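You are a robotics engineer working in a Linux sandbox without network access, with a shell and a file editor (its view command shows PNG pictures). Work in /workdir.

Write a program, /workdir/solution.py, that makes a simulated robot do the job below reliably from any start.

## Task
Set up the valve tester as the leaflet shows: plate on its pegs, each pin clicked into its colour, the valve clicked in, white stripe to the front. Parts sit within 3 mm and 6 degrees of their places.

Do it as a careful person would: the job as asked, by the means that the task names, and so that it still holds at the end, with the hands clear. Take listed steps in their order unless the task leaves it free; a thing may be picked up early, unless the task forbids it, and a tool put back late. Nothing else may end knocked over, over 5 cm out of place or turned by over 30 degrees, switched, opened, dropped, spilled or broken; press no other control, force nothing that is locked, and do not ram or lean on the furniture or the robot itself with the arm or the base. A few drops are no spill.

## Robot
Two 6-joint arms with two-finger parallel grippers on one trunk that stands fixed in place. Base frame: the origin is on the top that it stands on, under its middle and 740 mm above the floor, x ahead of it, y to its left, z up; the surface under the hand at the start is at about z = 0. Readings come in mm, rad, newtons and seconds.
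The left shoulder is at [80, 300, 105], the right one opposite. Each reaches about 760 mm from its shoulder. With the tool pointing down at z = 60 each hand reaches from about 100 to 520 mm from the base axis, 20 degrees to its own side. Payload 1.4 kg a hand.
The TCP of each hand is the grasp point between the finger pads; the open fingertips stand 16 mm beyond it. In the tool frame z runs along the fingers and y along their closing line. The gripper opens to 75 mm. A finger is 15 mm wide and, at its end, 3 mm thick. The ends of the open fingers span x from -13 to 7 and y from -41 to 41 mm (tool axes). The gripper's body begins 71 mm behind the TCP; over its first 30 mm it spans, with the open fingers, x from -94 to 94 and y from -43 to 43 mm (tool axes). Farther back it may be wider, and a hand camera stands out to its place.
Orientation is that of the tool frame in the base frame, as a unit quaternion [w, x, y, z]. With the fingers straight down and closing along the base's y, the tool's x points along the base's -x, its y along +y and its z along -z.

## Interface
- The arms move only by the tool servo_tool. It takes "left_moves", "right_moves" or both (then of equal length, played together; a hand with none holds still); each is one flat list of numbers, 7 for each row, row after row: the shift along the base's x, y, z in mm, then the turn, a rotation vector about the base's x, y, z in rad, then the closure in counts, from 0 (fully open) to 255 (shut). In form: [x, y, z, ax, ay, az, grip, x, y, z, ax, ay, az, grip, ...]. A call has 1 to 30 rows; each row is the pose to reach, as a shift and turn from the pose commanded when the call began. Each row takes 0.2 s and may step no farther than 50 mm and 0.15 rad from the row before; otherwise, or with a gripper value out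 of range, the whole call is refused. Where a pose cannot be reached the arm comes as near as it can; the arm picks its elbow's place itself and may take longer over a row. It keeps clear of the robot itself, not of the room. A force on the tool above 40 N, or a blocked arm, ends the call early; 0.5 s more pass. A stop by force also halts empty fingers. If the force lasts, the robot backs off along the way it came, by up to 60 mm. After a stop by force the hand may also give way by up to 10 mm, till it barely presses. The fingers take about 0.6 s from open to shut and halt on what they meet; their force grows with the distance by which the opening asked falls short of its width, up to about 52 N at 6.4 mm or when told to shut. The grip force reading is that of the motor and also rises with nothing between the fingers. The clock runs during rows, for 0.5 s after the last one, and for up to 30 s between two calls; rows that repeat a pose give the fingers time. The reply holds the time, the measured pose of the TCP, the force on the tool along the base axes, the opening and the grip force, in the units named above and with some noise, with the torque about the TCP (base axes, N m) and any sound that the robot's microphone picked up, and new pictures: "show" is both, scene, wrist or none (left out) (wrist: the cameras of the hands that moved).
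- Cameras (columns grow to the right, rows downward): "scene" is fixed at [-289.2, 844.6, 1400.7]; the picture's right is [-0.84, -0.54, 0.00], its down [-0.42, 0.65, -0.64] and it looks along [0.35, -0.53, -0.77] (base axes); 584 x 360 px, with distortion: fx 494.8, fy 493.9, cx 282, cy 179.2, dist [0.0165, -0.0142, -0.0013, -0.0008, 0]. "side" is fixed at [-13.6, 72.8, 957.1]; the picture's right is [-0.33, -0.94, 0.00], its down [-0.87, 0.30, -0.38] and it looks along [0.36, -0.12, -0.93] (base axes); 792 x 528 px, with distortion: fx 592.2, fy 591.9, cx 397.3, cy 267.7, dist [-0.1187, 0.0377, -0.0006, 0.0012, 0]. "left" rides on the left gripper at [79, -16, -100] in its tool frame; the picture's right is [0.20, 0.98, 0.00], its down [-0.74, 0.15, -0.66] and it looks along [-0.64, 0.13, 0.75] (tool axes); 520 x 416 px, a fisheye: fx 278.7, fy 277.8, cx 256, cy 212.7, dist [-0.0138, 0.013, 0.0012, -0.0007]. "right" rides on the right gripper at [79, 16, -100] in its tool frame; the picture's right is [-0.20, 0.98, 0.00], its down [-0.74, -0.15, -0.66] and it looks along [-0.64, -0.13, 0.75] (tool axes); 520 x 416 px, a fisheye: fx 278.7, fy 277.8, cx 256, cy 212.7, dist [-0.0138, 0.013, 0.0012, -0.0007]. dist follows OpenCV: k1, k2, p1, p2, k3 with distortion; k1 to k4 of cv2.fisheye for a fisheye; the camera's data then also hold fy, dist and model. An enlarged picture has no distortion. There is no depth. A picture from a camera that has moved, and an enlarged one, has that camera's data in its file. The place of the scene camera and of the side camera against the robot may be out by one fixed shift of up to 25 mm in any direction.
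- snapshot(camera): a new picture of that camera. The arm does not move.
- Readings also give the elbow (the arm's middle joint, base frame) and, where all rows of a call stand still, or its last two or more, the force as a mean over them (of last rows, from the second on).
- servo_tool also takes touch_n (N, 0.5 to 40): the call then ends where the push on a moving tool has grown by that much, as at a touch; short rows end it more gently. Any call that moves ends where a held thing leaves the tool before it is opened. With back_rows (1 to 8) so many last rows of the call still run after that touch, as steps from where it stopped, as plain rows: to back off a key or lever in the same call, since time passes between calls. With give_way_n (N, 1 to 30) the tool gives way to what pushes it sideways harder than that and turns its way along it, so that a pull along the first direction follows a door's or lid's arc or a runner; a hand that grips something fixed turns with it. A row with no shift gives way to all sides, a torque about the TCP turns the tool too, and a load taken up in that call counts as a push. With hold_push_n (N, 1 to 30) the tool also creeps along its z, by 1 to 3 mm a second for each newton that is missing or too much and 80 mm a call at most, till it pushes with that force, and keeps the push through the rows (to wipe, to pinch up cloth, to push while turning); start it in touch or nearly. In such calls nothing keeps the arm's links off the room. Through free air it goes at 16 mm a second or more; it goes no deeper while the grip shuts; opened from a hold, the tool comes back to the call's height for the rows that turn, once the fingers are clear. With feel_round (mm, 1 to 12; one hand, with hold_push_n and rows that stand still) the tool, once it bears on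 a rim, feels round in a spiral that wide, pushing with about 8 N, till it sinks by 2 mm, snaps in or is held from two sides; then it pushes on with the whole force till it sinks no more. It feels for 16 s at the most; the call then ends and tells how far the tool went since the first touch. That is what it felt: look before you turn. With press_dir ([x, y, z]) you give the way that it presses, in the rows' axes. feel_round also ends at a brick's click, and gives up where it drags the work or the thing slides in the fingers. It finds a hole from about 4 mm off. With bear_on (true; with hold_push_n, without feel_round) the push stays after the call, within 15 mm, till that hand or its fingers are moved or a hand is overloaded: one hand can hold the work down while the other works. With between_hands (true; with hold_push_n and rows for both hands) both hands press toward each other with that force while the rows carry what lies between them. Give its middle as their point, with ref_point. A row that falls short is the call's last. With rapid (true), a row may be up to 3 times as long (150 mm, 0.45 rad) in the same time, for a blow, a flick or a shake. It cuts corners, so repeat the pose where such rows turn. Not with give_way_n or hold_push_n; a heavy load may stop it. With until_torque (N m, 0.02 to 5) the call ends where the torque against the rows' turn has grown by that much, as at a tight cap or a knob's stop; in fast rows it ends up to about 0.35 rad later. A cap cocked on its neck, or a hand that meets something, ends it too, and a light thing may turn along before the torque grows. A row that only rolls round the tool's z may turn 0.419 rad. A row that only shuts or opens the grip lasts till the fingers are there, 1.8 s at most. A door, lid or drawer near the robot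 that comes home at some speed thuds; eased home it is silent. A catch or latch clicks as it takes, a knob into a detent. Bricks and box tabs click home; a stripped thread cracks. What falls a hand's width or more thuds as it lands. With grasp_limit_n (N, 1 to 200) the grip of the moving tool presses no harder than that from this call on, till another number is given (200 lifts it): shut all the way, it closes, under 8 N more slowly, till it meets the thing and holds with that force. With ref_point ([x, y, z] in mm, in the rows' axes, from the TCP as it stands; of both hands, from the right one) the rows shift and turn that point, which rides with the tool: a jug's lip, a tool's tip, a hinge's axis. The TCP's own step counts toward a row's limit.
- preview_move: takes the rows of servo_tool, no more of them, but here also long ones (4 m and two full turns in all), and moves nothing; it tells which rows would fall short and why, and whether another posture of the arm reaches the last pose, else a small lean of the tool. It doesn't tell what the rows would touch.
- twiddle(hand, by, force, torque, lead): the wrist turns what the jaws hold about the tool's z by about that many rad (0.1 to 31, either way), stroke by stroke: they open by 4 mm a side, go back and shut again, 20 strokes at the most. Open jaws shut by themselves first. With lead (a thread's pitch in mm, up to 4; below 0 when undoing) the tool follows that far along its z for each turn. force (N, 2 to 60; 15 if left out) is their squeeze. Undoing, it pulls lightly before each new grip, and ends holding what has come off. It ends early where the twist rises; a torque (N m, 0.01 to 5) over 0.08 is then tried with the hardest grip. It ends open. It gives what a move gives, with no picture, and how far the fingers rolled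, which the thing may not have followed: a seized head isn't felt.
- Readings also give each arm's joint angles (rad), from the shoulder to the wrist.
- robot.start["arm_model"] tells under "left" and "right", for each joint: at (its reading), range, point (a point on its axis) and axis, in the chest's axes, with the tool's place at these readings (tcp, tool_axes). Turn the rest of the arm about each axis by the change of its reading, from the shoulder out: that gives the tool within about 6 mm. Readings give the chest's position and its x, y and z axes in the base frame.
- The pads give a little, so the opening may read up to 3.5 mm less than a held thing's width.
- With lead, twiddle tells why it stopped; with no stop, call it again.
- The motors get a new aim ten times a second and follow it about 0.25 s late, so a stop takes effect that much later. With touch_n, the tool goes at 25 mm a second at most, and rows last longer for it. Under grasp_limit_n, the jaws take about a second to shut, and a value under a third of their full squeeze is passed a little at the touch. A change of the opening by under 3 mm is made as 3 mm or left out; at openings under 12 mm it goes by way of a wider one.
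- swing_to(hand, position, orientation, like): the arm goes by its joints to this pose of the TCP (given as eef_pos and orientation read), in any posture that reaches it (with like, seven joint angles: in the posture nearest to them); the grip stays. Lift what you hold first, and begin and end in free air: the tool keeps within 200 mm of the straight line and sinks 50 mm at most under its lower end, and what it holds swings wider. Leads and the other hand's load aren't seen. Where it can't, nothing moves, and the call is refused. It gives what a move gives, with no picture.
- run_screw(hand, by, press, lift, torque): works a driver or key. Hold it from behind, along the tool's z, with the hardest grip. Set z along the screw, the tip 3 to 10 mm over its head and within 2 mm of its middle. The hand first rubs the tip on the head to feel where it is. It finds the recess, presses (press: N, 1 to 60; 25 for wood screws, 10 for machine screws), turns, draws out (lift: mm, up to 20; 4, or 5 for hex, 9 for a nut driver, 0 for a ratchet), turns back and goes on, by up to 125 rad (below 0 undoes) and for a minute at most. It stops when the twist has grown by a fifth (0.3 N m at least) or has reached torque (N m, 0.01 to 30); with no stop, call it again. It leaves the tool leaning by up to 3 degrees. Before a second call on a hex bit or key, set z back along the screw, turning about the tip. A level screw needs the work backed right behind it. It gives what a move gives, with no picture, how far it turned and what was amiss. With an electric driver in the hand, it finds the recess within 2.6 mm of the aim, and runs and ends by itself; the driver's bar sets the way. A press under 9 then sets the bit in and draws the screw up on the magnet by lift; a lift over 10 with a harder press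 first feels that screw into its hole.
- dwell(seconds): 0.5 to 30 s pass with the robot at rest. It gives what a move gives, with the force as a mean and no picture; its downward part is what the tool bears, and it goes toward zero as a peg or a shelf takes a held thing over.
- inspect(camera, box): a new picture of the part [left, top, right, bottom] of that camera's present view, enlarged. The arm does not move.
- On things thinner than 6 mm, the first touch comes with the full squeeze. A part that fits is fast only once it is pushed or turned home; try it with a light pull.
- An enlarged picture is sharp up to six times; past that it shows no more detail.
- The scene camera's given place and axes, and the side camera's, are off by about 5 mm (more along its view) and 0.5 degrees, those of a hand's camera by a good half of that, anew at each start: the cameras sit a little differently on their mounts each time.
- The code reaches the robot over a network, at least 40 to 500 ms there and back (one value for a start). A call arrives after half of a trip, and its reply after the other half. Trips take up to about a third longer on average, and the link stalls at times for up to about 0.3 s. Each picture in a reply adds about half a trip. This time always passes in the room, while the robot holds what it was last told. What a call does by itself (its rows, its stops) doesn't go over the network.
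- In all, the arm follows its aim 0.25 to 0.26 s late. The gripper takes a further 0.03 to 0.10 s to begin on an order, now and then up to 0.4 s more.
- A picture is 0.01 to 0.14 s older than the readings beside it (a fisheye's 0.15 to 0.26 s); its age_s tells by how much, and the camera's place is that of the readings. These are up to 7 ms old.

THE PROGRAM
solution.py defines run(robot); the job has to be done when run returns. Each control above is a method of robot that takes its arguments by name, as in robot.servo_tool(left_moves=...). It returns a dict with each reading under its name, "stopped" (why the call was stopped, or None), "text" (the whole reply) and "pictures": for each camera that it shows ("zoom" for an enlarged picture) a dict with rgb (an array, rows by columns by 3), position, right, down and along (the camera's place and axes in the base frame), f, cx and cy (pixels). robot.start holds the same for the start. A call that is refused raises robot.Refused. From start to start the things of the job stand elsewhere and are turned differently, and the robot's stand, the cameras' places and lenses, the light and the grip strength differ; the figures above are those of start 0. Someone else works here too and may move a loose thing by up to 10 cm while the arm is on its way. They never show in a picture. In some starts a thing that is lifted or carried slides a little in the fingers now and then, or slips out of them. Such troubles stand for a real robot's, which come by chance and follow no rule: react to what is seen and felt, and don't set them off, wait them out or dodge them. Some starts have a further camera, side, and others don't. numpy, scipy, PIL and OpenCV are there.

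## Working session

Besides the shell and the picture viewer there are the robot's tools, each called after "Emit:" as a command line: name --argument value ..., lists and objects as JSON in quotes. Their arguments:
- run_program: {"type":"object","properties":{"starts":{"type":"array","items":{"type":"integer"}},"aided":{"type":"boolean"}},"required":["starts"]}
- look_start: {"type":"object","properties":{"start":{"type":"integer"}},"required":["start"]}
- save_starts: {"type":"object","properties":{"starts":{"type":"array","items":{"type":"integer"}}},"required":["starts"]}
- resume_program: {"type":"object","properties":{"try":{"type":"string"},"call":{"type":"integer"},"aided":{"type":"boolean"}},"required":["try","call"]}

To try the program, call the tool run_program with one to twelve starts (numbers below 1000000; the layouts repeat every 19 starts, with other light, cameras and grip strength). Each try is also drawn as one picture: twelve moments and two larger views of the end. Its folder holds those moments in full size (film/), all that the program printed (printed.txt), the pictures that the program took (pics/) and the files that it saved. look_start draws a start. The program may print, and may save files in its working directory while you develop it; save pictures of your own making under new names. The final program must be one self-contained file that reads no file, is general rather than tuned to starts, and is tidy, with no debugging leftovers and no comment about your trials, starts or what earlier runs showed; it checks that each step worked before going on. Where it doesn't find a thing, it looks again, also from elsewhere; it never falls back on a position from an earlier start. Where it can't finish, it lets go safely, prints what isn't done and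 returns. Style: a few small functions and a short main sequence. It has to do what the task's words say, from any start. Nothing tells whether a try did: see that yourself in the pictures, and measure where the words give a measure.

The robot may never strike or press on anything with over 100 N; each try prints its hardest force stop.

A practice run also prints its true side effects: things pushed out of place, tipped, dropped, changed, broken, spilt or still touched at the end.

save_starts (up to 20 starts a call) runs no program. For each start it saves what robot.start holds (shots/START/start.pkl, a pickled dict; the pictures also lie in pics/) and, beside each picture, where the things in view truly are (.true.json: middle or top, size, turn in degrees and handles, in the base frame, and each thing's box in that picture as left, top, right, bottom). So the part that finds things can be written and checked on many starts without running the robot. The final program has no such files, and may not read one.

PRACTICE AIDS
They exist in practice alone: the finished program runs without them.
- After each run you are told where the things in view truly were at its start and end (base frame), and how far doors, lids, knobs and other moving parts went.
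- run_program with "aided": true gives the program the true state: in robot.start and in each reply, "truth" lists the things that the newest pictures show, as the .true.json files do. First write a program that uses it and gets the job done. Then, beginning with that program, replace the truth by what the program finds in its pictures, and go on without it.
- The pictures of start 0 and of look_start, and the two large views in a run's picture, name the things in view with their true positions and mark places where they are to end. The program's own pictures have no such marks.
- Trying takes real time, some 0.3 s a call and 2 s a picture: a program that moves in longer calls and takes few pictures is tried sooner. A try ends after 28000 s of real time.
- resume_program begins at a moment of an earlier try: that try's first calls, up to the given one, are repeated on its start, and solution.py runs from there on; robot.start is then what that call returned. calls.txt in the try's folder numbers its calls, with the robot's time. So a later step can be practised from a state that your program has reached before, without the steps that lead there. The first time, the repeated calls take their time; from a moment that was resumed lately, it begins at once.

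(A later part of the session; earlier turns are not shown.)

View /workdir/tmp/a.png

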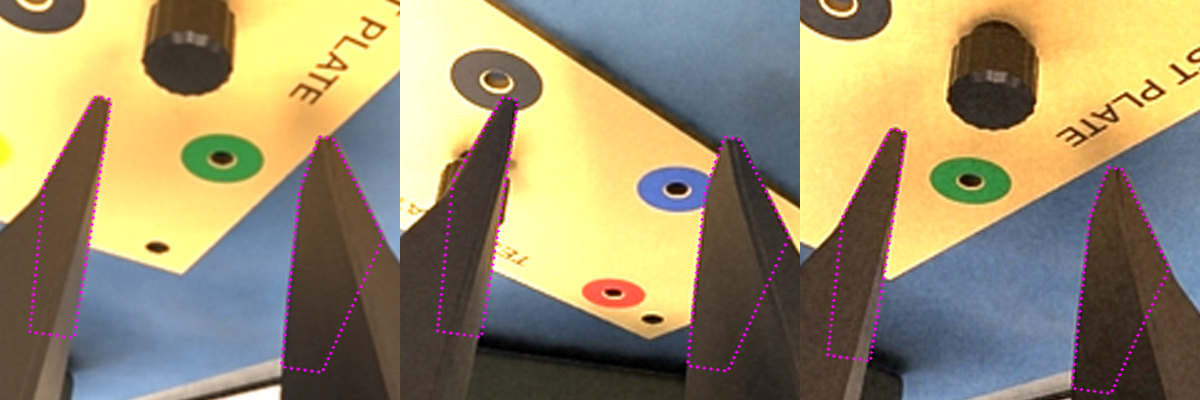

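```bash
cd /workdir && wc -l src/*.py dev/*.py && cat src/00_head.py src/10_geom.py src/20_view.py src/22_fit.py
```

```text
    21 src/00_head.py
    92 src/10_geom.py
    79 src/20_view.py
    95 src/22_fit.py
   196 src/30_arm.py
   161 src/40_kit.py
    72 src/50_tester.py
   197 src/60_bench.py
    69 src/70_plan.py
   119 src/80_skills.py
    52 src/90_main.py
   108 dev/base.py
    26 dev/data.py
    21 dev/e1.py
    28 dev/e2.py
    22 dev/e3.py
    56 dev/e4.py
    49 dev/e5.py
    25 dev/e6.py
    38 dev/e7.py
    17 dev/e8.py
     7 dev/e9.py
    29 dev/errm.py
    20 dev/errm2.py
    31 dev/errm3.py
    49 dev/fake.py
   104 dev/harness.py
    51 dev/pnp.py
    16 dev/sum.py
    73 dev/tools.py
  1923 total
"""Sets up the valve tester: plate on its pegs, pins in their colours, valve in its socket.

The hands' cameras first study the tester's jacks, which tells where the tester stands and how far
the arms are off their readings. Each part is then found, gripped and guided in while both hands'
cameras watch it. Lengths are in mm and angles in rad; a pose is a 4 x 4 matrix, or a stack of them.
"""
from itertools import combinations, permutations, product

import cv2
import numpy as np
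from scipy.ndimage import gaussian_filter, maximum_filter, maximum_filter1d
from scipy.optimize import least_squares
from scipy.spatial.transform import Rotation

X, Y, Z = np.eye(3)
DEG = np.pi / 180


class Trouble(Exception):
    """A step did not work."""


# ---------------------------------------------------------------- geometry

def pose(shift=(0, 0, 0), turn=(0, 0, 0)):
    shift, turn = np.broadcast_arrays(shift, turn)
    T = np.zeros(shift.shape[:-1] + (4, 4))
    T[..., :3, :3] = Rotation.from_rotvec(np.array(turn, float).reshape(-1, 3)).as_matrix().reshape(*turn.shape, 3)
    T[..., :3, 3], T[..., 3, 3] = shift, 1
    return T


def rot(axis, angle):
    return pose(turn=np.multiply.outer(angle, axis))


def place(T):
    return T[..., :3, 3]


def apply(T, points):
    points = np.asarray(points) @ np.swapaxes(T[..., :3, :3], -1, -2)
    return points + (place(T)[..., None, :] if points.ndim >= T.ndim > 2 else place(T))


def inv(T):
    return np.linalg.inv(T)


def length(v):
    return np.linalg.norm(v, axis=-1)


def unit(v):
    return v / (length(v)[..., None] + 1e-12)


def ramp(value, low, high):
    return np.clip((value - low) / (high - low), 0, 1)


def change(old, new):
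    """Shift and turn, along the base axes, that take one pose to another."""
    turn = Rotation.from_matrix((new @ inv(old))[..., :3, :3]).as_rotvec()
    return np.concatenate([place(new) - place(old), turn], -1)


def changed(T, step):
    return pose(place(T) + step[..., :3], step[..., 3:]) @ pose(-place(T)) @ T


def raised(T, height):
    return pose(np.multiply.outer(height, Z)) @ T


def heading_of(v):
    return np.arctan2(v[..., 1], v[..., 0])


def hand_pose(point, heading, tilt):
    """Fingers down, then tilted so that they point towards the heading."""
    return pose(point) @ rot(Z, heading) @ rot(Y, np.pi - tilt)


def every(*choices):
    """All combinations of the choices, as one array for each."""
    return np.array(list(product(*choices)), float).T


def prism(low, high, radius=0, half=(0, 0), at=(0, 0)):
    """An upright solid, a box widened by a radius, as its pose and its sizes."""
    return pose((*at, (low + high) / 2)), np.array([*half, (high - low) / 2, radius])


def placed(T, solids):
    return [(T @ middle, sizes) for middle, sizes in solids]


def gaps(points, solids):
    """How far each point is from the nearest solid."""
    nearest = np.full(points.shape[:-1], 1e3)
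    for middle, sizes in solids:
        x, y, up = np.moveaxis(abs(apply(inv(middle), points)) - sizes[:3], -1, 0)
        out = np.hypot(np.maximum(x, 0), np.maximum(y, 0)) + np.minimum(np.maximum(x, y), 0) - sizes[3]
        gap = np.hypot(np.maximum(out, 0), np.maximum(up, 0)) + np.minimum(np.maximum(out, up), 0)
        nearest = np.minimum(nearest, gap)
    return nearest


def clearance(poses, balls, solids):
    """For each pose, how far its balls (x, y, z, radius) stay from the solids."""
    return (gaps(apply(poses, balls[:, :3]), solids) - balls[:, 3]).min(-1)


# ---------------------------------------------------------------- pictures

class View:
    """An enlarged (pinhole) picture and the pose of its camera."""

    def __init__(self, picture, camera):
        self.rgb = np.asarray(picture["rgb"], np.float32)
        self.f, self.centre = picture["f"], np.array([picture["cx"], picture["cy"]])
        self.camera, self.painted = camera, {}

    def project(self, points):
        local = apply(inv(self.camera), points)
        return local[..., :2] / np.maximum(local[..., 2:], 1) * self.f + self.centre

    def on_level(self, pixels, z):
        rays = np.c_[(pixels - self.centre) / self.f, np.ones(len(pixels))] @ self.camera[:3, :3].T
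        return place(self.camera) + rays * (z - self.camera[2, 3]) / np.minimum(rays[:, 2:], -1e-3)

    def sample(self, points, paint=None):
        """At a table of points: the colours (NaN outside the picture), and how well they suit a paint."""
        if paint not in self.painted:
            self.painted[paint] = np.dstack([self.rgb, paint(self.rgb) if paint else 0 * self.rgb[..., 0] + 1])
        values = cv2.remap(self.painted[paint], self.project(points).astype(np.float32), None, cv2.INTER_LINEAR,
                           borderValue=(np.nan, np.nan, np.nan, 0))
        return values[..., :3], values[..., 3]


def camera_pose(picture):
    axes = np.array([picture["right"], picture["down"], picture["along"]]).T
    return pose(picture["position"], Rotation.from_matrix(axes).as_rotvec())


def hsv(colours):
    return np.moveaxis(cv2.cvtColor(colours / 255, cv2.COLOR_RGB2HSV), -1, 0)


def hue_paint(hue, leeway, saturation):
    """A paint tells how well colours suit it, from 0 to 1."""
    def paint(colours):
        h, s, v = hsv(colours)
        return (ramp(abs((h - hue + 180) % 360 - 180), 1.6 * leeway, leeway)
                * ramp(s, saturation - 0.08, saturation + 0.08) * ramp(v, 0.05, 0.1))
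    return paint


def blueness(colours):
    red, _, blue = np.moveaxis(colours, -1, 0)
    return (blue - red) / (blue + red + 30)


def dark(colours):
    return ramp(hsv(colours)[2], 0.45, 0.27) * ramp(blueness(colours), 0.18, 0.1)


def brass(colours):
    red, green, blue = np.moveaxis(colours, -1, 0)
    return 0.25 + 0.75 * ramp((np.minimum(red, green) - blue) / (blue + red + 30), -0.04, 0.06)


def pale(colours):
    _, s, v = hsv(colours)
    return ramp(s, 0.48, 0.34) * ramp(v, 0.12, 0.25) * ramp(blueness(colours), 0.09, 0.02)


def white(colours):
    return pale(colours) * ramp(hsv(colours)[2], 0.35, 0.65)


PAINTS = {"red": hue_paint(0, 16, 0.45), "yellow": hue_paint(47, 12, 0.62), "green": hue_paint(135, 30, 0.35),
          "blue": hue_paint(222, 12, 0.5), "black": dark}


def spots(view, paint, area, radius, most=3):
    """Where on a level table of points, 2 mm apart, the view shows a patch of this paint; best first."""
    suits = view.sample(area, paint)[1]
    clear = gaussian_filter(suits, radius / 4) - 1.3 * gaussian_filter(suits, 1.3 * radius)
    peaks = (clear > max(0.12, 0.4 * clear.max())) & (clear == maximum_filter(clear, int(1.5 * radius)))
    return area[peaks][np.argsort(-clear[peaks])][:most]

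# ---------------------------------------------------------------- fitting shapes to pictures
# A shape is a list of convex pieces, each as its corners and its paint (or None).

def lathe(profile, at=(0, 0)):
    """Corners of a round piece from its (radius, height) pairs."""
    angles = np.arange(0, 360, 10) * DEG
    return np.array([(at[0] + r * np.cos(a), at[1] + r * np.sin(a), z) for r, z in profile for a in angles])


def brick(*spans):
    return every(*spans).T


def best(fits):
    """Of several (pose, score) pairs, the one with the highest score."""
    return max(fits, key=lambda one: one[1], default=(None, 0))


def outline(corners, eye):
    """Points along a piece's outline as seen from the eye, and unit steps out of it across the view."""
    sight = unit(corners.mean(0) - eye)
    right = unit(np.cross(sight, (0.6, 0.48, 0.64)))
    rays = (corners - eye) / ((corners - eye) @ sight)[:, None]
    flat = 300 * rays @ np.c_[right, np.cross(sight, right)]
    loop = cv2.convexHull(flat.astype(np.float32), returnPoints=False).ravel()
    loop = np.r_[loop, loop[0]]
    run = np.r_[0, np.cumsum(np.linalg.norm(np.diff(flat[loop], axis=0), axis=1) + 1e-6)]
    count = int(np.clip(run[-1] / 2, 24, 80))
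    places = np.interp((np.arange(count) + 0.5) / count * run[-1], run, np.arange(len(loop)))
    first = places.astype(int)
    a, b = corners[loop[first]], corners[loop[first + 1]]
    points = a + (b - a) * (places - first)[:, None]
    return points, unit(np.cross(b - a, points - eye))


def contrast(one, other):
    return np.nan_to_num(length((one - other) / (one + other + 50)))


def likeness(shape, view, poses, width):
    """For many poses near the first: whether a border lies within the width of each outline point."""
    found = []
    for corners, paint in shape:
        points, out = outline(corners, apply(inv(poses[0]), place(view.camera)))
        inward = min(width, np.sort(np.ptp(corners, axis=0))[1] / 2)
        (inner, within), (outer, beyond) = (view.sample(apply(poses, points + far * out), paint) for far in (-inward, width))
        jump = contrast(inner, outer)
        found.append(within * (1 - 0.7 * beyond * bool(paint)) * jump**2 / (jump**2 + 0.1**2))
    return np.hstack(found)


def edges(shape, view, T, offsets):
    """For each outline point: how it moves across with the pose, and how clear an edge lies at each offset."""
    eye = apply(inv(T), place(view.camera))
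    stride = int(round(max(1.2 * length(eye) / view.f / (offsets[1] - offsets[0]), 1)))
    wider = (np.arange(len(offsets) + 6 * stride) - 3 * stride) * (offsets[1] - offsets[0]) + offsets[0]
    levers, clearness = [], []

    def at(values, shift):
        return values[:, (3 + shift) * stride:][:, :len(offsets)]
    for corners, paint in shape:
        points, out = outline(corners, eye)
        colours, suits = view.sample(apply(T, points[:, None] + out[:, None] * wider[:, None]), paint)
        jump = np.pad(contrast(colours[:, 2 * stride:], colours[:, :-2 * stride]), ((0, 0), (stride, stride)))
        peaks = at(jump * (jump >= maximum_filter1d(jump, 2 * stride + 1)), 0)
        suits = np.maximum(at(suits, -2), at(suits, -3)) * (1 - 0.5 * at(suits, 2) * bool(paint))
        levers.append(np.c_[out, np.cross(points, out)])
        clearness.append(suits * peaks**2 / (peaks**2 + 0.04**2))
    return np.vstack(levers), np.vstack(clearness)


def fit(shape, views, start, spread, trials=200):
    """The pose that lays a shape's outline on the edges seen, and the share of it that finds an edge.

    The spread tells how far the start may be out, along and about its own axes.
    """
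    spread = np.maximum(spread, 1e-6)
    chance, step = np.random.default_rng(0), np.zeros(6)
    for scale, width in ((1, 2.2), (0.55, 1.5), (0.25, 1)):
        steps = step + chance.normal(size=(trials, 6)) * spread * scale * (np.arange(trials) > 0)[:, None]
        scores = np.hstack([likeness(shape, view, start @ pose(steps[:, :3], steps[:, 3:]), width) for view in views])
        step = steps[np.argmax(scores.mean(1) - 0.003 * ((steps / spread)**2).sum(1))]
    finest = max(1.0, *(4 * length(place(view.camera) - place(start)) / view.f for view in views))
    for reach in np.geomspace(max(3, finest), finest, 3):
        offsets, T, move = np.linspace(-reach, reach, 61), start @ pose(step[:3], step[3:]), np.zeros(6)
        levers, clearness = map(np.vstack, zip(*(edges(shape, view, T, offsets) for view in views)))
        for width in reach * np.array([0.25, 0.2, 0.15, 0.12, 0.1, 0.1]):
            pull = clearness * np.exp(-0.5 * ((offsets - (levers @ move)[:, None]) / width)**2)
            targets, weights = pull @ offsets / (pull.sum(1) + 1e-9), pull.max(1) / (4 * width)**2
            move = np.linalg.solve(levers.T * weights @ levers + np.diag(spread**-2),
                                   levers.T * weights @ targets - step / spread**2)
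        step = step + move
    close = abs(offsets - (levers @ move)[:, None]) < 0.2 + reach / 4
    return start @ pose(step[:3], step[3:]), (clearness * close).max(1).mean()
```

```bash
cd /workdir && cat src/30_arm.py src/40_kit.py
```

```text
# ---------------------------------------------------------------- arms

UPPER_ARM, FOREARM, WRIST_LINK, ELBOW_CRANK = 264.0, 252.2, 74.2, 0.240
WRIST_TO_TCP = rot(Y, np.pi) @ pose((44.6, 0, 165.8))
JOINT_LIMITS = np.array([[-2.58, -1.53, 0.5, -1.53, -1.53, -2.05], [2.58, 2.05, 3.05, 1.53, 1.53, 2.05]])
ERROR_SIZES = np.r_[0.02, 0.015, 0.015, 0.05, 0.05, 0.03, 4, 4, 4, 0.006, 0.006, 0.006, 2, 2, 1]
STIFFNESS = np.array([80, 80, 80, 10, 10, 10])      # N m / rad
FINGER_TIP, FINGER_HALF = 16, 6
HAND_SPACE = [prism(-30, 36, 20, (28, 44), (-22, 0)), prism(-150, -15, 22, (98, 46), (3, 0)),
              prism(-330, -130, 75, at=(-45, 0))]      # what the other hand has to stay out of


class Arm:
    """One arm with its camera. Its poses are true ones: the readings less the errors found so far."""
    latest = None

    def __init__(self, robot, side):
        self.robot, self.side = robot, side
        self.base = np.array(robot.start["chest position"]) + robot.start["arm_model"][side]["point"][0] * (X + Y)
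        self.errors = np.zeros(15)      # joint zeros, camera shift and turn, base shift
        self.fix = None                 # undoes what is left of them at the place where the hand is at work
        self.snapped = self.fell_short = False
        self.lens = robot.start["pictures"][side]
        self.grip, self.load, self.held = 0, None, None     # closure, the part held, its pose in the tool
        Arm.latest = robot.start
        self.given_mount = inv(self.reading()) @ camera_pose(self.lens)
        self.park = hand_pose((300, self.base[1], 250), 0, 30 * DEG)

    def forward(self, q):
        swing, shoulder, elbow, wrist, lean, roll = np.moveaxis(q, -1, 0)
        fore, tilt = shoulder + elbow - ELBOW_CRANK, np.pi - shoulder - elbow - wrist
        out = 20 + UPPER_ARM * np.sin(shoulder) + FOREARM * np.sin(fore) + WRIST_LINK * np.sin(tilt)
        up = UPPER_ARM * np.cos(shoulder) + FOREARM * np.cos(fore) - WRIST_LINK * np.cos(tilt)
        return (pose(self.base) @ rot(Z, swing) @ pose(np.stack([out, 0 * up, up], -1))
                @ rot(Y, -tilt) @ rot(X, lean) @ rot(Z, roll) @ WRIST_TO_TCP)

    def joints(self, T):
        wrist = pose(-self.base) @ T @ inv(WRIST_TO_TCP)
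        swing = heading_of(place(wrist))
        wrist = rot(Z, -swing) @ wrist
        tilt = np.arctan2(-wrist[..., 0, 2], wrist[..., 2, 2])
        lean = np.arcsin(np.clip(-wrist[..., 1, 2], -1, 1))
        roll = np.arctan2(wrist[..., 1, 0], wrist[..., 1, 1])
        out, up = wrist[..., 0, 3] - 20 - WRIST_LINK * np.sin(tilt), wrist[..., 2, 3] + WRIST_LINK * np.cos(tilt)
        bend = np.arccos(np.clip((out**2 + up**2 - UPPER_ARM**2 - FOREARM**2) / (2 * UPPER_ARM * FOREARM), -1, 1))
        shoulder = np.arctan2(out, up) - np.arctan2(FOREARM * np.sin(bend), UPPER_ARM + FOREARM * np.cos(bend))
        elbow = bend + ELBOW_CRANK
        return np.stack([swing, shoulder, elbow, np.pi - tilt - shoulder - elbow, lean, roll], -1)

    def slack(self, q):
        """What the joints stand off their readings: wrong zeros, and the sag under the arm's weight."""
        upper, hand = np.sin(q[..., 1:2]), np.sin(q[..., 1:4].sum(-1, keepdims=True))
        sag = upper * (0, 1.05, 0, 0, 0, 0) + hand * (0, 1.1, 0, 0.6, 0, 0) + (0, -0.9, 0.8, 0.6, 0, 0)
        return self.errors[:6] + sag * DEG

    def offset(self):
        return (pose() if self.fix is None else self.fix) @ pose(self.errors[12:])

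    def true_pose(self, q):
        return self.offset() @ self.forward(q + self.slack(q))

    def motor_angles(self, T):
        q = self.joints(inv(self.offset()) @ T)
        return q - self.slack(q - self.slack(q))

    def margin(self, T):
        """How far the joints stay from their ends."""
        q = self.motor_angles(T)
        return np.minimum(q - JOINT_LIMITS[0], JOINT_LIMITS[1] - q).min(-1)

    def reading(self):
        w, x, y, z = Arm.latest[self.side + "_orientation"]
        return pose(Arm.latest[self.side + "_eef_pos"], Rotation.from_quat([x, y, z, w]).as_rotvec())

    def tool(self):
        return self.true_pose(self.joints(self.reading()))

    def mount(self):
        return self.given_mount @ pose(self.errors[6:9], self.errors[9:12])

    def width(self):
        return Arm.latest[self.side + "_gripper_width"]

    def balls(self, opening):
        """The hand as balls in the tool frame; they grow away from the fingertips, to leave room there."""
        fingers = [(x, side * (opening / 2 + face * (3 + 0.15 * back)), FINGER_TIP - back, 0.03 * back)
                   for back in (0, 4, 8, 13, 19, 26, 34, 44, 58, 73) for side in (-1, 1) for face in (0, 1)
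                   for x in np.linspace(FINGER_HALF, -FINGER_HALF - back * (0.72 + back / 135), 3 + int(back**0.5))]
        body = [(x, y, -77, 18) for x in (-79, -56, -33, -9) for y in (-30, 0, 30)]
        wrist = [(-45, 0, z, 36) for z in (-110, -140, -170, -200)]
        lens = place(self.given_mount)
        camera = [(*(lens + (8, 0, -12) + corner), 10) for corner in brick((-7, 7), (-7, 7), (-7, 7))]
        stalk = [(x, lens[1] * x / 80, -118, 14) for x in (0, 20, 40, 60)]
        return np.array(fingers + body + wrist + camera + stalk)

    def play(self, steps, **options):
        """Runs rows given as shifts and turns from the present command."""
        moves = [float(v) for step in steps for v in (*step, self.grip)]
        try:
            Arm.latest = self.robot.servo_tool(**{self.side + "_moves": moves}, **options)
        except self.robot.Refused as refusal:
            raise Trouble(f"a move of the {self.side} arm was refused: {refusal}") from None
        self.snapped |= "snap" in str(Arm.latest.get("heard"))
        self.fell_short = "out of reach" in Arm.latest["text"]
        if Arm.latest["stopped"]:
            raise Trouble(f"the {self.side} arm stopped: {Arm.latest['stopped']}")

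    def follow(self, path):
        for first in range(0, len(path), 30):
            self.play(change(self.reading(), self.forward(self.motor_angles(path[first:first + 30]))))

    def line(self, goal, pace=20):
        """Straight to the goal, so many mm a row."""
        start = self.tool()
        step = change(start, goal)
        rows = int(max(length(step[:3]) / pace, length(step[3:]) / 0.08)) + 1
        self.follow(changed(start, np.minimum(np.arange(1, rows + 2) / rows, 1)[:, None] * step))

    def arc(self, q0, q1):
        """The poses on the way between two postures when all joints turn evenly."""
        far = length(change(self.true_pose(q0), self.true_pose(q1)) / (28, 28, 28, 0.11, 0.11, 0.11))
        rows = int(max(far, abs(q1 - q0).max() / 0.07)) + 1
        return self.true_pose(np.linspace(q0, q1, rows + 1)[1:])

    def lower(self, goal):
        """Comes down to a pose in ever shorter steps, as the joints stick and slip; returns how high it ends."""
        lead = 0
        while (height := change(goal, self.tool())[2]) > 1.2:
            if lead > 18:
                if self.fell_short:
                    raise Trouble(f"the {self.side} hand cannot reach down")
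                self.play(np.outer((0.5, 1, 1), (0, 0, lead - 3, 0, 0, 0)))
                break
            stage = raised(goal, min(0.3 * height - 1, height - 2.5))
            self.line(stage, 3 + height / 8)
            lead += change(stage, self.tool())[2]
        return height

    def hop(self, goal):
        """Goes up and comes down anew, which frees the joints and so takes the tool over the goal."""
        self.follow(raised(goal, np.array([8, 14, 14, 11, 8, 6, 4, 4])))

    def settle(self, goal):
        for tries_left in (2, 1, 0):
            if self.lower(goal) > 3.5:
                raise Trouble(f"something blocks the {self.side} hand")
            miss = change(self.tool(), goal)
            if tries_left and (length(miss[:2]) > 1.5 or miss[2] > 2 or length(miss[3:]) > 2 * DEG):
                self.hop(goal)
            else:
                return

    def push(self, forces):
        """Pushes the load straight down, harder and harder, till it snaps in; then takes the push off.

        Each joint is set off by what it will give under the force, so that nothing pushes sideways.
        """
        q = self.joints(self.reading())
        levers = change(self.forward(q) @ self.held, self.forward(q + np.eye(6) / 1000) @ self.held)[:, 2]

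        def build_up(old, new, rows):
            poses = self.forward(q - np.outer(np.linspace(old, new, rows + 1), levers / STIFFNESS))
            self.play(change(poses[0], poses[np.r_[1:rows + 1, rows]]))
        force = 0
        for harder in forces:
            if not self.snapped and Arm.latest[self.side + "_ft_force"][2] < 29:
                build_up(force, harder, 2 + (harder - force) // 3)
                force = harder
        build_up(force, 0, 2 + force // 6)

    def set_opening(self, width, **options):
        self.grip = int(np.clip(round(255 * (1 - width / 75)), 0, 255))
        self.play(np.zeros((3, 6)), **options)

    def look(self, point, radius):
        """An enlarged picture of what lies within the radius of a point."""
        local = apply(inv(self.tool() @ self.mount()), point)
        f, (rows, columns) = self.lens["f"], self.lens["rgb"].shape[:2]
        middle = (self.lens["cx"], self.lens["cy"]) + unit(local[:2]) * np.arctan2(length(local[:2]), local[2]) * f
        half = np.clip(f * np.arctan2(radius, length(local)), 30, 150)
        middle = np.clip(middle, half, (columns - half, rows - half))
        box = [int(v) for v in (*(middle - half), *(middle + half))]
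        picture = self.robot.inspect(camera=self.side, box=box)["pictures"]["zoom"]
        q = self.joints(camera_pose(picture) @ inv(self.given_mount))
        view = View(picture, self.true_pose(q) @ self.mount())
        view.joints, view.tool = q, self.true_pose(q)
        return view

    def watching(self, point, heading, elevation, distance, above):
        """The tool pose from which the camera sees a point at such an angle above the fingertips."""
        lens = place(self.mount())
        tool = hand_pose(point, heading, np.pi / 2 - elevation - np.arctan2(lens[0], -lens[2]) + above)
        sight = (rot(Z, heading) @ rot(Y, elevation))[..., :3, 0]
        return pose(-sight * np.expand_dims(distance, -1) - tool[..., :3, :3] @ lens) @ tool


# ---------------------------------------------------------------- the kit
# The tester's frame lies on the middle of its jack block, x to the back, y to the left.

BOARD, PANEL, BLOCK_TOP = 11, 79, 95
PLATE_THICK, CUP_HEIGHT, HOLDER_HEIGHT = 3, 20, 16
JACKS = brick((-26, 0, 26), (-65, -39, -13, 13, 39, 65), (0,))
PEGS, SOCKET_AT = ((30, -85), (30, 85)), (88, -78)
SLOTS = {"blue": (-26, 39), "red": (26, 65), "yellow": (-26, -65), "green": (26, -39), "black": (-26, -13)}
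DISCS = {colour: (lathe([(9.5, PLATE_THICK)], at), PAINTS[colour]) for colour, at in SLOTS.items()}
HOLES = {colour: (lathe([(2.6, PLATE_THICK)], at), None) for colour, at in SLOTS.items()}
SOCKET = [(lathe([(17, -16), (17, -2), (16, -1)], SOCKET_AT), None), (lathe([(4.2, -1)], SOCKET_AT), dark)]
SOCKET += [(lathe([(1.55, -1)], SOCKET_AT + 8.77 * np.array([np.cos(a), np.sin(a)])), dark)
           for a in np.arange(22.5, 360, 45) * DEG]
CUP = [(lathe([(8, -20), (8, 0)]), pale), (lathe([(8, 0)]), white), (lathe([(2.6, 0)]), None)]
TESTER_SOLIDS = [prism(-84, -13, half=(90, 125), at=(35, 0)), prism(-16, 0, half=(42, 95)),
                 prism(-16, -1, 17, at=SOCKET_AT), *(prism(0, 10, 3, at=at) for at in PEGS)]
LEAFLET_SOLID = prism(-95, 180, half=(100, 230), at=(290, 0))
HEADINGS = np.arange(0, 360, 15) * DEG
UPRIGHT, LYING = (3, 3, 1.5, 0, 0, 0), (1.5, 4, 4, 0.2, 0, 0)


def lying(point, heading):
    """The pose of a part on its side: its z is level, its x points down."""
    return pose(point) @ rot(Z, heading) @ rot(Y, np.pi / 2)


def pinch(point, heading, tilt, below):
    """The tool pose that takes a point between the fingers, their lowest corner so far below it."""
    depth = (below - FINGER_HALF * abs(np.sin(tilt))) / np.cos(tilt)
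    return hand_pose(point, heading, tilt) @ pose(np.multiply.outer(depth - FINGER_TIP, Z))


def grips_from_above(height, below, tilts, best_tilt):
    """Grips of an upright round part, in its frame, and how well each is liked."""
    heading, tilt = every(HEADINGS, tilts)
    return pinch(height * Z, heading, tilt * DEG, below), -abs(tilt - best_tilt) / 30


class Part:
    """What is known of a part: where it is and how clearly it was seen there, where it was taken, where it goes."""
    pose = origin = target = None
    score, cameras = 0, 2

    def tester_in(self, view, tester):
        """The tester's pose by the landmark at this part's place, which tells only the shift across the view."""
        seen, score = fit(self.landmark, [view], tester, (4, 4, 4, 0, 0, 0), 600)
        shift, sight = place(seen) - place(tester), unit(place(self.target) - place(view.camera))
        return pose(shift - sight * (shift @ sight)) @ tester if score > 0.5 else None


class Plate(Part):
    name, goal, spins, depth = "plate", pose(), [0], 10
    thickness, opening, squeeze, pushes, height, seat = 16, 34, 200, [6], 19, 0
    shape = exposed = [(brick((-42, 42), (-95, 95), (PLATE_THICK,)), None), *DISCS.values(), *HOLES.values(),
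                       *((lathe([(3.4, PLATE_THICK)], at), None) for at in PEGS)]
    solids = [prism(0, PLATE_THICK, half=(42, 95)), prism(0, 19, 8)]
    balls = brick(np.linspace(-42, 42, 7), np.linspace(-95, 95, 14), (1.5,), (1.5,))
    middle, size, elevation, least = 0, 105, 40, 0.45
    cameras, in_hand = 1, (4, 4, 4, 0.03, 0.05, 0.05)

    def tester_in(self, view, tester):
        seen, count = find_jacks(view)
        return seen if count >= 16 else None

    def guesses(self, view, area):
        seen = {colour: spots(view, PAINTS[colour], area + PLATE_THICK * Z, 9) for colour in ("red", "green", "blue")}
        for one, other in combinations(seen, 2):
            span = np.subtract(SLOTS[other], SLOTS[one])
            for a, b in product(seen[one], seen[other]):
                if abs(length((b - a)[:2]) - length(span)) < 10:
                    yield pose(a, Z * (heading_of(b - a) - heading_of(span))) @ pose(-np.r_[SLOTS[one], PLATE_THICK])

    def spread(self, T):
        return 4, 4, 3, 0.02, 0.02, 0.04

    def shown(self, T):
        return self.shape

    def grips(self, T):
        return grips_from_above(14, 9, (0, 10, 20, 30), 20)

    def resting(self, points, headings):
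        return pose(points + BOARD * Z) @ rot(Z, headings)


class Pin(Part):
    spins, depth = HEADINGS, 19
    thickness, opening, squeeze, pushes, height, seat = 12, 21, 200, range(12, 45, 5), 24, 7
    solids = [prism(0, 24, 6), prism(-19, 0, 2)]
    balls = np.array([(0, 0, z, 6 if z > 0 else 2) for z in (-17, -11, -5, 5, 12, 19)])
    middle, size, elevation, least = 0, 30, 25, 0.45
    in_hand = (3.5, 1.2, 3.5, 0.02, 0.1, 0.02)

    def __init__(self, colour):
        self.name, self.paint, self.goal = colour + " pin", PAINTS[colour], pose((*SLOTS[colour], PLATE_THICK))
        self.shape = [(lathe([(6, 0), (6, 22), (5, 24)]), self.paint), (lathe([(2, 0), (2, -17), (0.6, -19)]), brass)]
        self.exposed = [(lathe([(6, 0), (6, 9)]), self.paint), self.shape[1]]
        self.landmark = [DISCS[colour], HOLES[colour]]

    def guesses(self, view, area):
        for point in spots(view, self.paint, area + (CUP_HEIGHT + 12) * Z, 7):
            yield pose(point - 12 * Z)
        for point, heading in product(spots(view, self.paint, area + 6 * Z, 7), HEADINGS[::2]):
            yield lying(point, heading) @ pose(-12 * Z)

    def spread(self, T):
        return UPRIGHT if T[2, 2] > 0.7 else LYING

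    def shown(self, T):
        if T[2, 2] < 0.7:
            return self.shape
        return self.shape[:1] + (CUP[:1] if T[2, 3] < PANEL else [])

    def grips(self, T):
        if T[2, 2] > 0.7:
            return grips_from_above(16, 8, (15, 25, 35, 45), 25)
        along, heading, tilt = every((-13, -8, 9, 13, 17, 21, 24), (0, np.pi), (-33, -15, 0, 15, 30))
        grips = inv(lying((0, 0, 0), 0)) @ pinch(np.outer(along, X), heading, tilt * DEG, 5)
        return grips, -abs(along - 9) / 20 - abs(tilt) / 100

    def resting(self, points, headings):
        return lying(points + (BOARD + 6) * Z, headings)


class Valve(Part):
    name, goal, spins, depth = "valve", pose((*SOCKET_AT, -1)), [0], 15
    thickness, opening, squeeze, pushes, height, seat = 27, 55, 200, range(12, 45, 5), 75, 7
    shape = exposed = [(lathe([(15.7, 0), (15.7, 20)]), PAINTS["red"]),
                       (lathe([(14, 22), (20.3, 52), (20.3, 60), (13.5, 75)]), None),
                       (lathe([(13.1 * np.cos(a), 84 + 10.5 * np.sin(a)) for a in np.linspace(0, 1.5, 6)]), dark),
                       (brick((-16.2,), (-1.7, 1.7), (0, 19)), pale)]
    landmark = SOCKET
    solids = [prism(-16, 20, 17), prism(20, 94, 21)]
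    balls = np.array([(0, 0, z, r) for z, r in ((-11, 4), (-4, 10), (10, 17), (30, 18), (55, 21), (80, 15))])
    middle, size, elevation, least = 25, 60, 22, 0.35
    in_hand = (3, 1.5, 3, 0.02, 0.06, 0.05)

    def guesses(self, view, area):
        for point in spots(view, PAINTS["red"], area + (HOLDER_HEIGHT + 10) * Z, 16, 2):
            yield self.by_stripe(view, fit(self.shape[:-1], [view], pose(point - 10 * Z), (6, 6, 2, 0.04, 0.04, 0), 500)[0])

    def by_stripe(self, view, T):
        """The pose turned so that the stripe is where the view shows it, or else where the view does not reach."""
        turned = T @ rot(Z, np.arange(360) * DEG)
        facing = ramp(-unit(apply(inv(turned), place(view.camera))[:, :2])[:, 0], 0.3, 0.6)
        stripe = view.sample(apply(turned, brick((-16,), (0,), (6, 10, 14))), pale)[1].mean(1)
        return turned[gaussian_filter(facing * (stripe - 0.4), 4, mode="wrap").argmax()]

    def spread(self, T):
        return 3, 3, 2, 0.04, 0.04, 0.08

    def shown(self, T):
        return self.shape

    def grips(self, T):
        return grips_from_above(83, 8, (20, 30, 40), 30)

    def resting(self, points, headings):
        return pose(points + BOARD * Z) @ rot(Z, headings)
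```

```bash
cd /workdir && cat src/50_tester.py src/60_bench.py
```

```text
# ---------------------------------------------------------------- the tester and the arms' errors

def jack_spots(view):
    """Middles of the bright brass rings on a dark ground."""
    light = view.rgb[..., :2].mean(2)
    ground = cv2.medianBlur(light.astype(np.uint8), 21).astype(np.float32)
    rise = np.clip((light - ground) / (0.6 * ground + 25), 0, 1)
    brass = (rise > 0.5) & (view.rgb[..., 2] < 0.85 * view.rgb[..., 0]) & (ground < 140)
    found = []
    for border in cv2.findContours(brass.astype(np.uint8), cv2.RETR_EXTERNAL, cv2.CHAIN_APPROX_NONE)[0]:
        hull = cv2.convexHull(border)
        if 15 < cv2.contourArea(hull) < 3000:
            disc = cv2.fillConvexPoly(np.zeros_like(light), hull, 1)
            m = cv2.moments(np.maximum(cv2.dilate(disc, None) * rise, cv2.erode(disc, None)))
            found.append((m["m10"] / m["m00"], m["m01"] / m["m00"]))
    return np.array(found).reshape(-1, 2)


def match_jacks(points):
    """For each jack the index of its point, or -1; the points lie roughly as seen from above."""
    best, grid = np.full(len(JACKS), -1), JACKS[:, :2].copy()
    for middle in points:
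        for a, b in permutations(points[abs(length(points - middle) - 26) < 8], 2):
            axes = np.array([a - middle, b - middle]) / 26
            if np.linalg.det(axes) < 0.6 or axes[1, 1] < 0.3:
                continue
            guess = middle + (grid - (0, 13)) @ axes
            for tolerance in (6, 4, 2):
                misses = length(guess[:, None] - points)
                hit = misses.min(1) < tolerance
                warp = cv2.findHomography(grid[hit], points[misses.argmin(1)[hit]])[0] if hit.sum() > 8 else None
                if warp is None:
                    break
                guess = cv2.perspectiveTransform(grid[None], warp)[0]
            else:
                if hit.sum() > (best >= 0).sum():
                    best = np.where(hit, misses.argmin(1), -1)
    return best


def find_jacks(view):
    """The tester's pose as this view has it and how many jacks bear that out; None and 0 without any."""
    pixels = jack_spots(view)
    points = view.on_level(pixels, BLOCK_TOP)[:, :2]
    index = match_jacks(points)
    seen = index >= 0
    if not seen.any():
        return None, 0
    (cos, _, x), (sin, _, y) = cv2.estimateAffinePartial2D(JACKS[seen, :2], points[index[seen]], method=cv2.LMEDS)[0]
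    guess = pose((x, y, BLOCK_TOP), Z * np.arctan2(sin, cos))
    best = least_squares(lambda s: (view.project(apply(changed(guess, s), JACKS[seen])) - pixels[index[seen]]).ravel(),
                         np.zeros(6), x_scale=(1, 1, 1, 0.01, 0.01, 0.01), loss="soft_l1", f_scale=0.2)
    return changed(guess, best.x), (length(best.fun.reshape(-1, 2)) < 1).sum()


def calibrate(sightings, tester):
    """Finds the errors that make each arm's sightings (joints, tester in the camera) agree; returns the tester."""
    def take(values):
        for arm, errors in zip(sightings, values[3:].reshape(len(sightings), -1)):
            arm.errors = errors * ERROR_SIZES
        return pose((*values[:2], BLOCK_TOP), Z * values[2])

    def misfit(values):
        T = take(values)
        misses = [change(T, arm.true_pose(np.array(q)) @ arm.mount() @ np.array(seen))
                  for arm, (q, seen) in ((arm, zip(*pairs)) for arm, pairs in sightings.items())]
        return np.r_[(np.vstack(misses) / (0.8, 0.8, 0.8, 0.003, 0.003, 0.003)).ravel(), values[3:]]

    start = np.r_[tester[:2, 3], heading_of(tester[:, 0]), np.ravel([arm.errors / ERROR_SIZES for arm in sightings])]
    return take(least_squares(misfit, start, loss="soft_l1", f_scale=2).x)


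# ---------------------------------------------------------------- the bench: what stands where, and moving about it

JACK_VIEWS = ((0, 42, 300, 18), (-45, 45, 230, 20), (-25, 50, 210, 25), (0, 25, 250, 22), (20, 50, 220, 28),
              (40, 40, 240, 22))     # heading and elevation (degrees), distance, angle above the fingertips
REGIONS = ((30, 250), (10, -240), (20, 0), (-110, 130), (-110, -130), (30, 400), (30, -400))
LIFTS, TABLE = (0, 0.1, 0.2, 0.35, 0.55), prism(-50, BOARD, 2000)


class Bench:
    def __init__(self, robot):
        self.arms = Arm(robot, "left"), Arm(robot, "right")
        self.parts = [Plate(), *(Pin(colour) for colour in SLOTS), Valve()]
        self.tester, self.cups, self.done = None, [], []
        self.setbacks, self.chance = 0, np.random.default_rng(0)

    def other(self, arm):
        return self.arms[arm is self.arms[0]]

    def nearest_arms(self, point):
        return sorted(self.arms, key=lambda arm: length(point - arm.base))

    def whim(self, shape):
        """Chance that enters the choices after a setback, so that a new try is not the same try."""
        return self.chance.normal(size=shape) * 0.2 * min(self.setbacks, 3)

    def solids(self, leave_out=None):
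        """All that stands about, but for the arms."""
        solids = [prism(0, 150, 50, at=arm.base[:2]) for arm in self.arms] + [prism(0, 900, 60)]
        if self.tester is not None:
            solids += placed(self.tester, TESTER_SOLIDS + [LEAFLET_SOLID])
        solids += [prism(0, BOARD + CUP_HEIGHT, 8, at=cup[:2]) for cup in self.cups]
        for part in self.parts:
            if part.pose is not None and part not in (leave_out, *(arm.load for arm in self.arms)):
                solids += placed(part.pose, part.solids)
        return solids

    def area(self, middle, reach):
        """A table of points on whatever is uppermost round a place: tester, board or table."""
        x, y = np.meshgrid(*np.add.outer(apply(inv(self.tester), middle)[:2], np.arange(-reach, reach, 2.0)))
        block_top = BLOCK_TOP + PLATE_THICK * (self.parts[0] in self.done)
        z = np.select([(abs(x) < 42) & (abs(y) < 95), (abs(x - 35) < 90) & (abs(y) < 125),
                       (abs(x - 32) < 140) & (abs(y) < 370)], [block_top, PANEL, BOARD])
        return apply(self.tester, np.stack([x, y, z - BLOCK_TOP], -1))

    def go(self, arm, goal):
        """Swings the arm to a pose, lifting it at the shoulder or going by its parking place as the way needs."""
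        balls = arm.balls(arm.width())
        if arm.load:
            balls = np.r_[balls, np.c_[apply(arm.held, arm.load.balls[:, :3]), arm.load.balls[:, 3]]]
        solids = [*self.solids(), *placed(self.other(arm).tool(), HAND_SPACE), TABLE]
        ends = np.array([arm.tool(), goal])
        (q0, q1), wanted, ways = arm.motor_angles(ends), min(20, clearance(ends, balls, solids).min() - 3), []
        for detour, lifts in product(([], [arm.motor_angles(arm.park)]), sorted(product(LIFTS, LIFTS), key=sum)):
            up0, up1 = ([q - lift * np.eye(6)[1]] if lift else [] for q, lift in zip((q0, q1), lifts))
            postures = [q0, *up0, *detour, *up1, q1]
            path = np.vstack([arm.arc(a, b) for a, b in zip(postures, postures[1:])] + [[goal]])
            from_ends = length(place(path)[:, None] - place(ends)).min(1)
            room = clearance(path, balls, solids)
            ways.append(((room - np.minimum(wanted + 0.25 * from_ends, 20)).min() - 5 * len(detour), room.min(), path))
            if ways[-1][0] > -5 * len(detour):
                break
        _, room, path = max(ways, key=lambda way: way[0])
        if room < min(wanted, 0) - 3:
            raise Trouble(f"no free way for the {arm.side} arm")
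        arm.follow(path)

    def find_tester(self):
        """Looks at the jacks from many sides with both hands, and calibrates the arms on them."""
        for arm in self.arms:
            arm.line(raised(arm.tool(), 25))
            self.go(arm, arm.park)
        sightings, guesses = {}, [np.array((x, y, BLOCK_TOP)) for x in (300, 380, 230) for y in (0, -110, 110)]
        for arm in self.arms:
            while self.tester is None:
                if not guesses:
                    raise Trouble("the tester is not to be seen")
                self.tester = self.sight_jacks(arm, guesses.pop(0), JACK_VIEWS[0], 170)[1]
            for manner in JACK_VIEWS:
                view, seen = self.sight_jacks(arm, place(self.tester), manner, 105)
                if seen is not None:
                    sightings.setdefault(arm, []).append((view.joints, inv(view.camera) @ seen))
                    self.tester = calibrate(sightings, self.tester)
            self.go(arm, arm.park)
            if len(sightings.get(arm, [])) < 3:
                raise Trouble(f"the {arm.side} camera does not make out the jacks")

    def sight_jacks(self, arm, point, manner, radius):
        heading, elevation, distance, above = np.array(manner) * (-np.sign(arm.base[1]) * DEG, DEG, 1, DEG)
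        station = arm.watching(point, heading_of(point - arm.base) + heading, elevation, distance, above)
        if arm.margin(station) > 0.04:
            self.go(arm, station)
            for _ in range(2):
                view = arm.look(point, radius)
                seen, count = find_jacks(view)
                if count >= 16:
                    return view, seen
                if count:
                    point, radius = place(seen), 120
        return None, None

    def watch(self, arm, point, elevation, distance, across=(), leave_out=None, booked=()):
        """Takes the camera to where it has a free view of a point, crossing the lines from other cameras."""
        heading, tilt, far, above = every(HEADINGS, (-12, -6, 0, 8), (0.9, 1, 1.15, 1.35), (16, 24, 32))
        poses = arm.watching(point, heading, (elevation + tilt) * DEG, distance * far, above * DEG)
        solids = [*self.solids(), *booked, *placed(self.other(arm).tool(), HAND_SPACE), TABLE]
        liking = -abs(tilt) / 25 - 2 * abs(far - 1) - abs(above - 24) / 60 + self.whim(len(poses))
        for eye in across:
            liking += 2.5 * np.minimum(abs(np.sin(heading - heading_of(point - eye))), 0.9)
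        liking += ramp(arm.margin(poses), 0, 0.3) - length(place(poses) - place(arm.tool())) / 500
        liking += 2 * in_sight(place(poses @ arm.mount()), point + 6 * Z, self.solids(leave_out))
        for index in np.argsort(-liking):
            if arm.margin(poses[index]) > 0.06 and clearance(poses[index], arm.balls(75), solids) > 20:
                self.go(arm, poses[index])
                return arm.set_opening(75) if arm.grip else None
        raise Trouble(f"the {arm.side} camera has nowhere to look from")

    def two_views(self, point, radius, elevation, distance, leave_out=None):
        arm, views = self.nearest_arms(point)[0], []
        self.park(self.other(arm))
        for _ in range(2):
            self.watch(arm, point, elevation, distance, [place(v.camera) for v in views], leave_out)
            views.append(arm.look(point, radius))
        return views

    def park(self, arm):
        if length(place(arm.tool()) - place(arm.park)) > 30:
            self.go(arm, arm.park)

    def spot(self, part, views, area, hints=()):
        """The part's likeliest pose in an area, as one view shows it and the other bears it out, and its score."""
        taken, found = [solid for one in self.done for solid in placed(one.pose, one.solids)], []
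        for view, other in permutations(views):
            fits = [fit(part.shown(T), [view], T, part.spread(T), 100) for T in (*hints, *part.guesses(view, area))]
            fits = [(T, score) for T, score in fits if gaps(apply(T, (0, 0, part.height / 2)), taken) > 2]
            for T, score in sorted(fits, key=lambda one: -one[1])[:3]:
                found.append((T, 0.7 * score + 0.3 * fit(part.shown(T), [other], T, part.spread(T), 100)[1]))
        return best(found)

    def note(self, views, area, parts):
        """Notes the cups that the views show in an area, and those of the parts that are not clearer elsewhere."""
        for part in parts:
            T, score = self.spot(part, views, area)
            same = part.pose is not None and T is not None and length(place(T) - place(part.pose)) < 10
            if score > max(part.least - 0.08, part.score - (0.2 if same else 0.05)):
                part.pose, part.score = T, score
                if isinstance(part, Pin) and T[2, 2] > 0.7:
                    self.note_cup(place(T))
        for view in views:
            for point in spots(view, white, area + CUP_HEIGHT * Z, 7, 10):
                cup, score = fit(CUP, [view], pose(point), UPRIGHT)
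                if score > 0.62:
                    self.note_cup(place(cup))

    def note_cup(self, point):
        if point[2] < PANEL:
            self.cups = [cup for cup in self.cups if length(cup - point) > 14] + [point]

    def survey(self, region):
        middle = self.area(apply(self.tester, (*region, 0)), 2)[1, 1]
        views, area = self.two_views(middle, 180, 58, 310), self.area(middle, 150)
        if abs(region[1]) > 125:
            area = np.where(area[..., 2:] < PANEL - 1, area, np.nan)
        self.note(views, area, [part for part in self.parts if part not in self.done])

    def study(self, part):
        """Looks closely where a part was last seen, and at what stands round it; tells whether it is there."""
        middle = apply(part.pose, (0, 0, part.middle))
        views = self.two_views(middle, part.size + 30, part.elevation + 27, 160 + 2 * part.size, part)
        area = self.area(middle, part.size + 25)
        T, score = self.spot(part, views, area, [part.pose])
        if score < part.least:
            part.pose, part.score = None, 0
            return False
        for view in views:      # each view is a few mm out; make them agree on the part
            seen, share = fit(part.shown(T), [view], T, np.multiply(part.spread(T), (1, 1, 1, 0, 0, 0)))
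            view.camera = pose((place(T) - place(seen)) * (share > 0.35)) @ view.camera
        part.pose, part.score = T, score
        self.note(views, area, [one for one in self.parts if one is not part and one not in self.done])
        return True

    def find(self, part):
        """Finds a part, searching outwards from where it was last seen."""
        last = apply(inv(self.tester), place(part.pose))[:2] if part.pose is not None else (30, 0)
        if part.pose is not None and self.study(part):
            return
        for region in 2 * sorted(REGIONS, key=lambda region: length(np.subtract(region, last))):
            self.survey(region)
            if part.pose is not None and self.study(part):
                return
        raise Trouble(f"the {part.name} is not to be seen")


def in_sight(eyes, points, solids):
    """Whether the lines from the eyes to the points are free."""
    lines = points[..., None, :] + (eyes - points)[..., None, :] * np.linspace(0.03, 0.9, 36)[:, None]**1.3
    return gaps(lines, solids).min(-1) > 1.5
```

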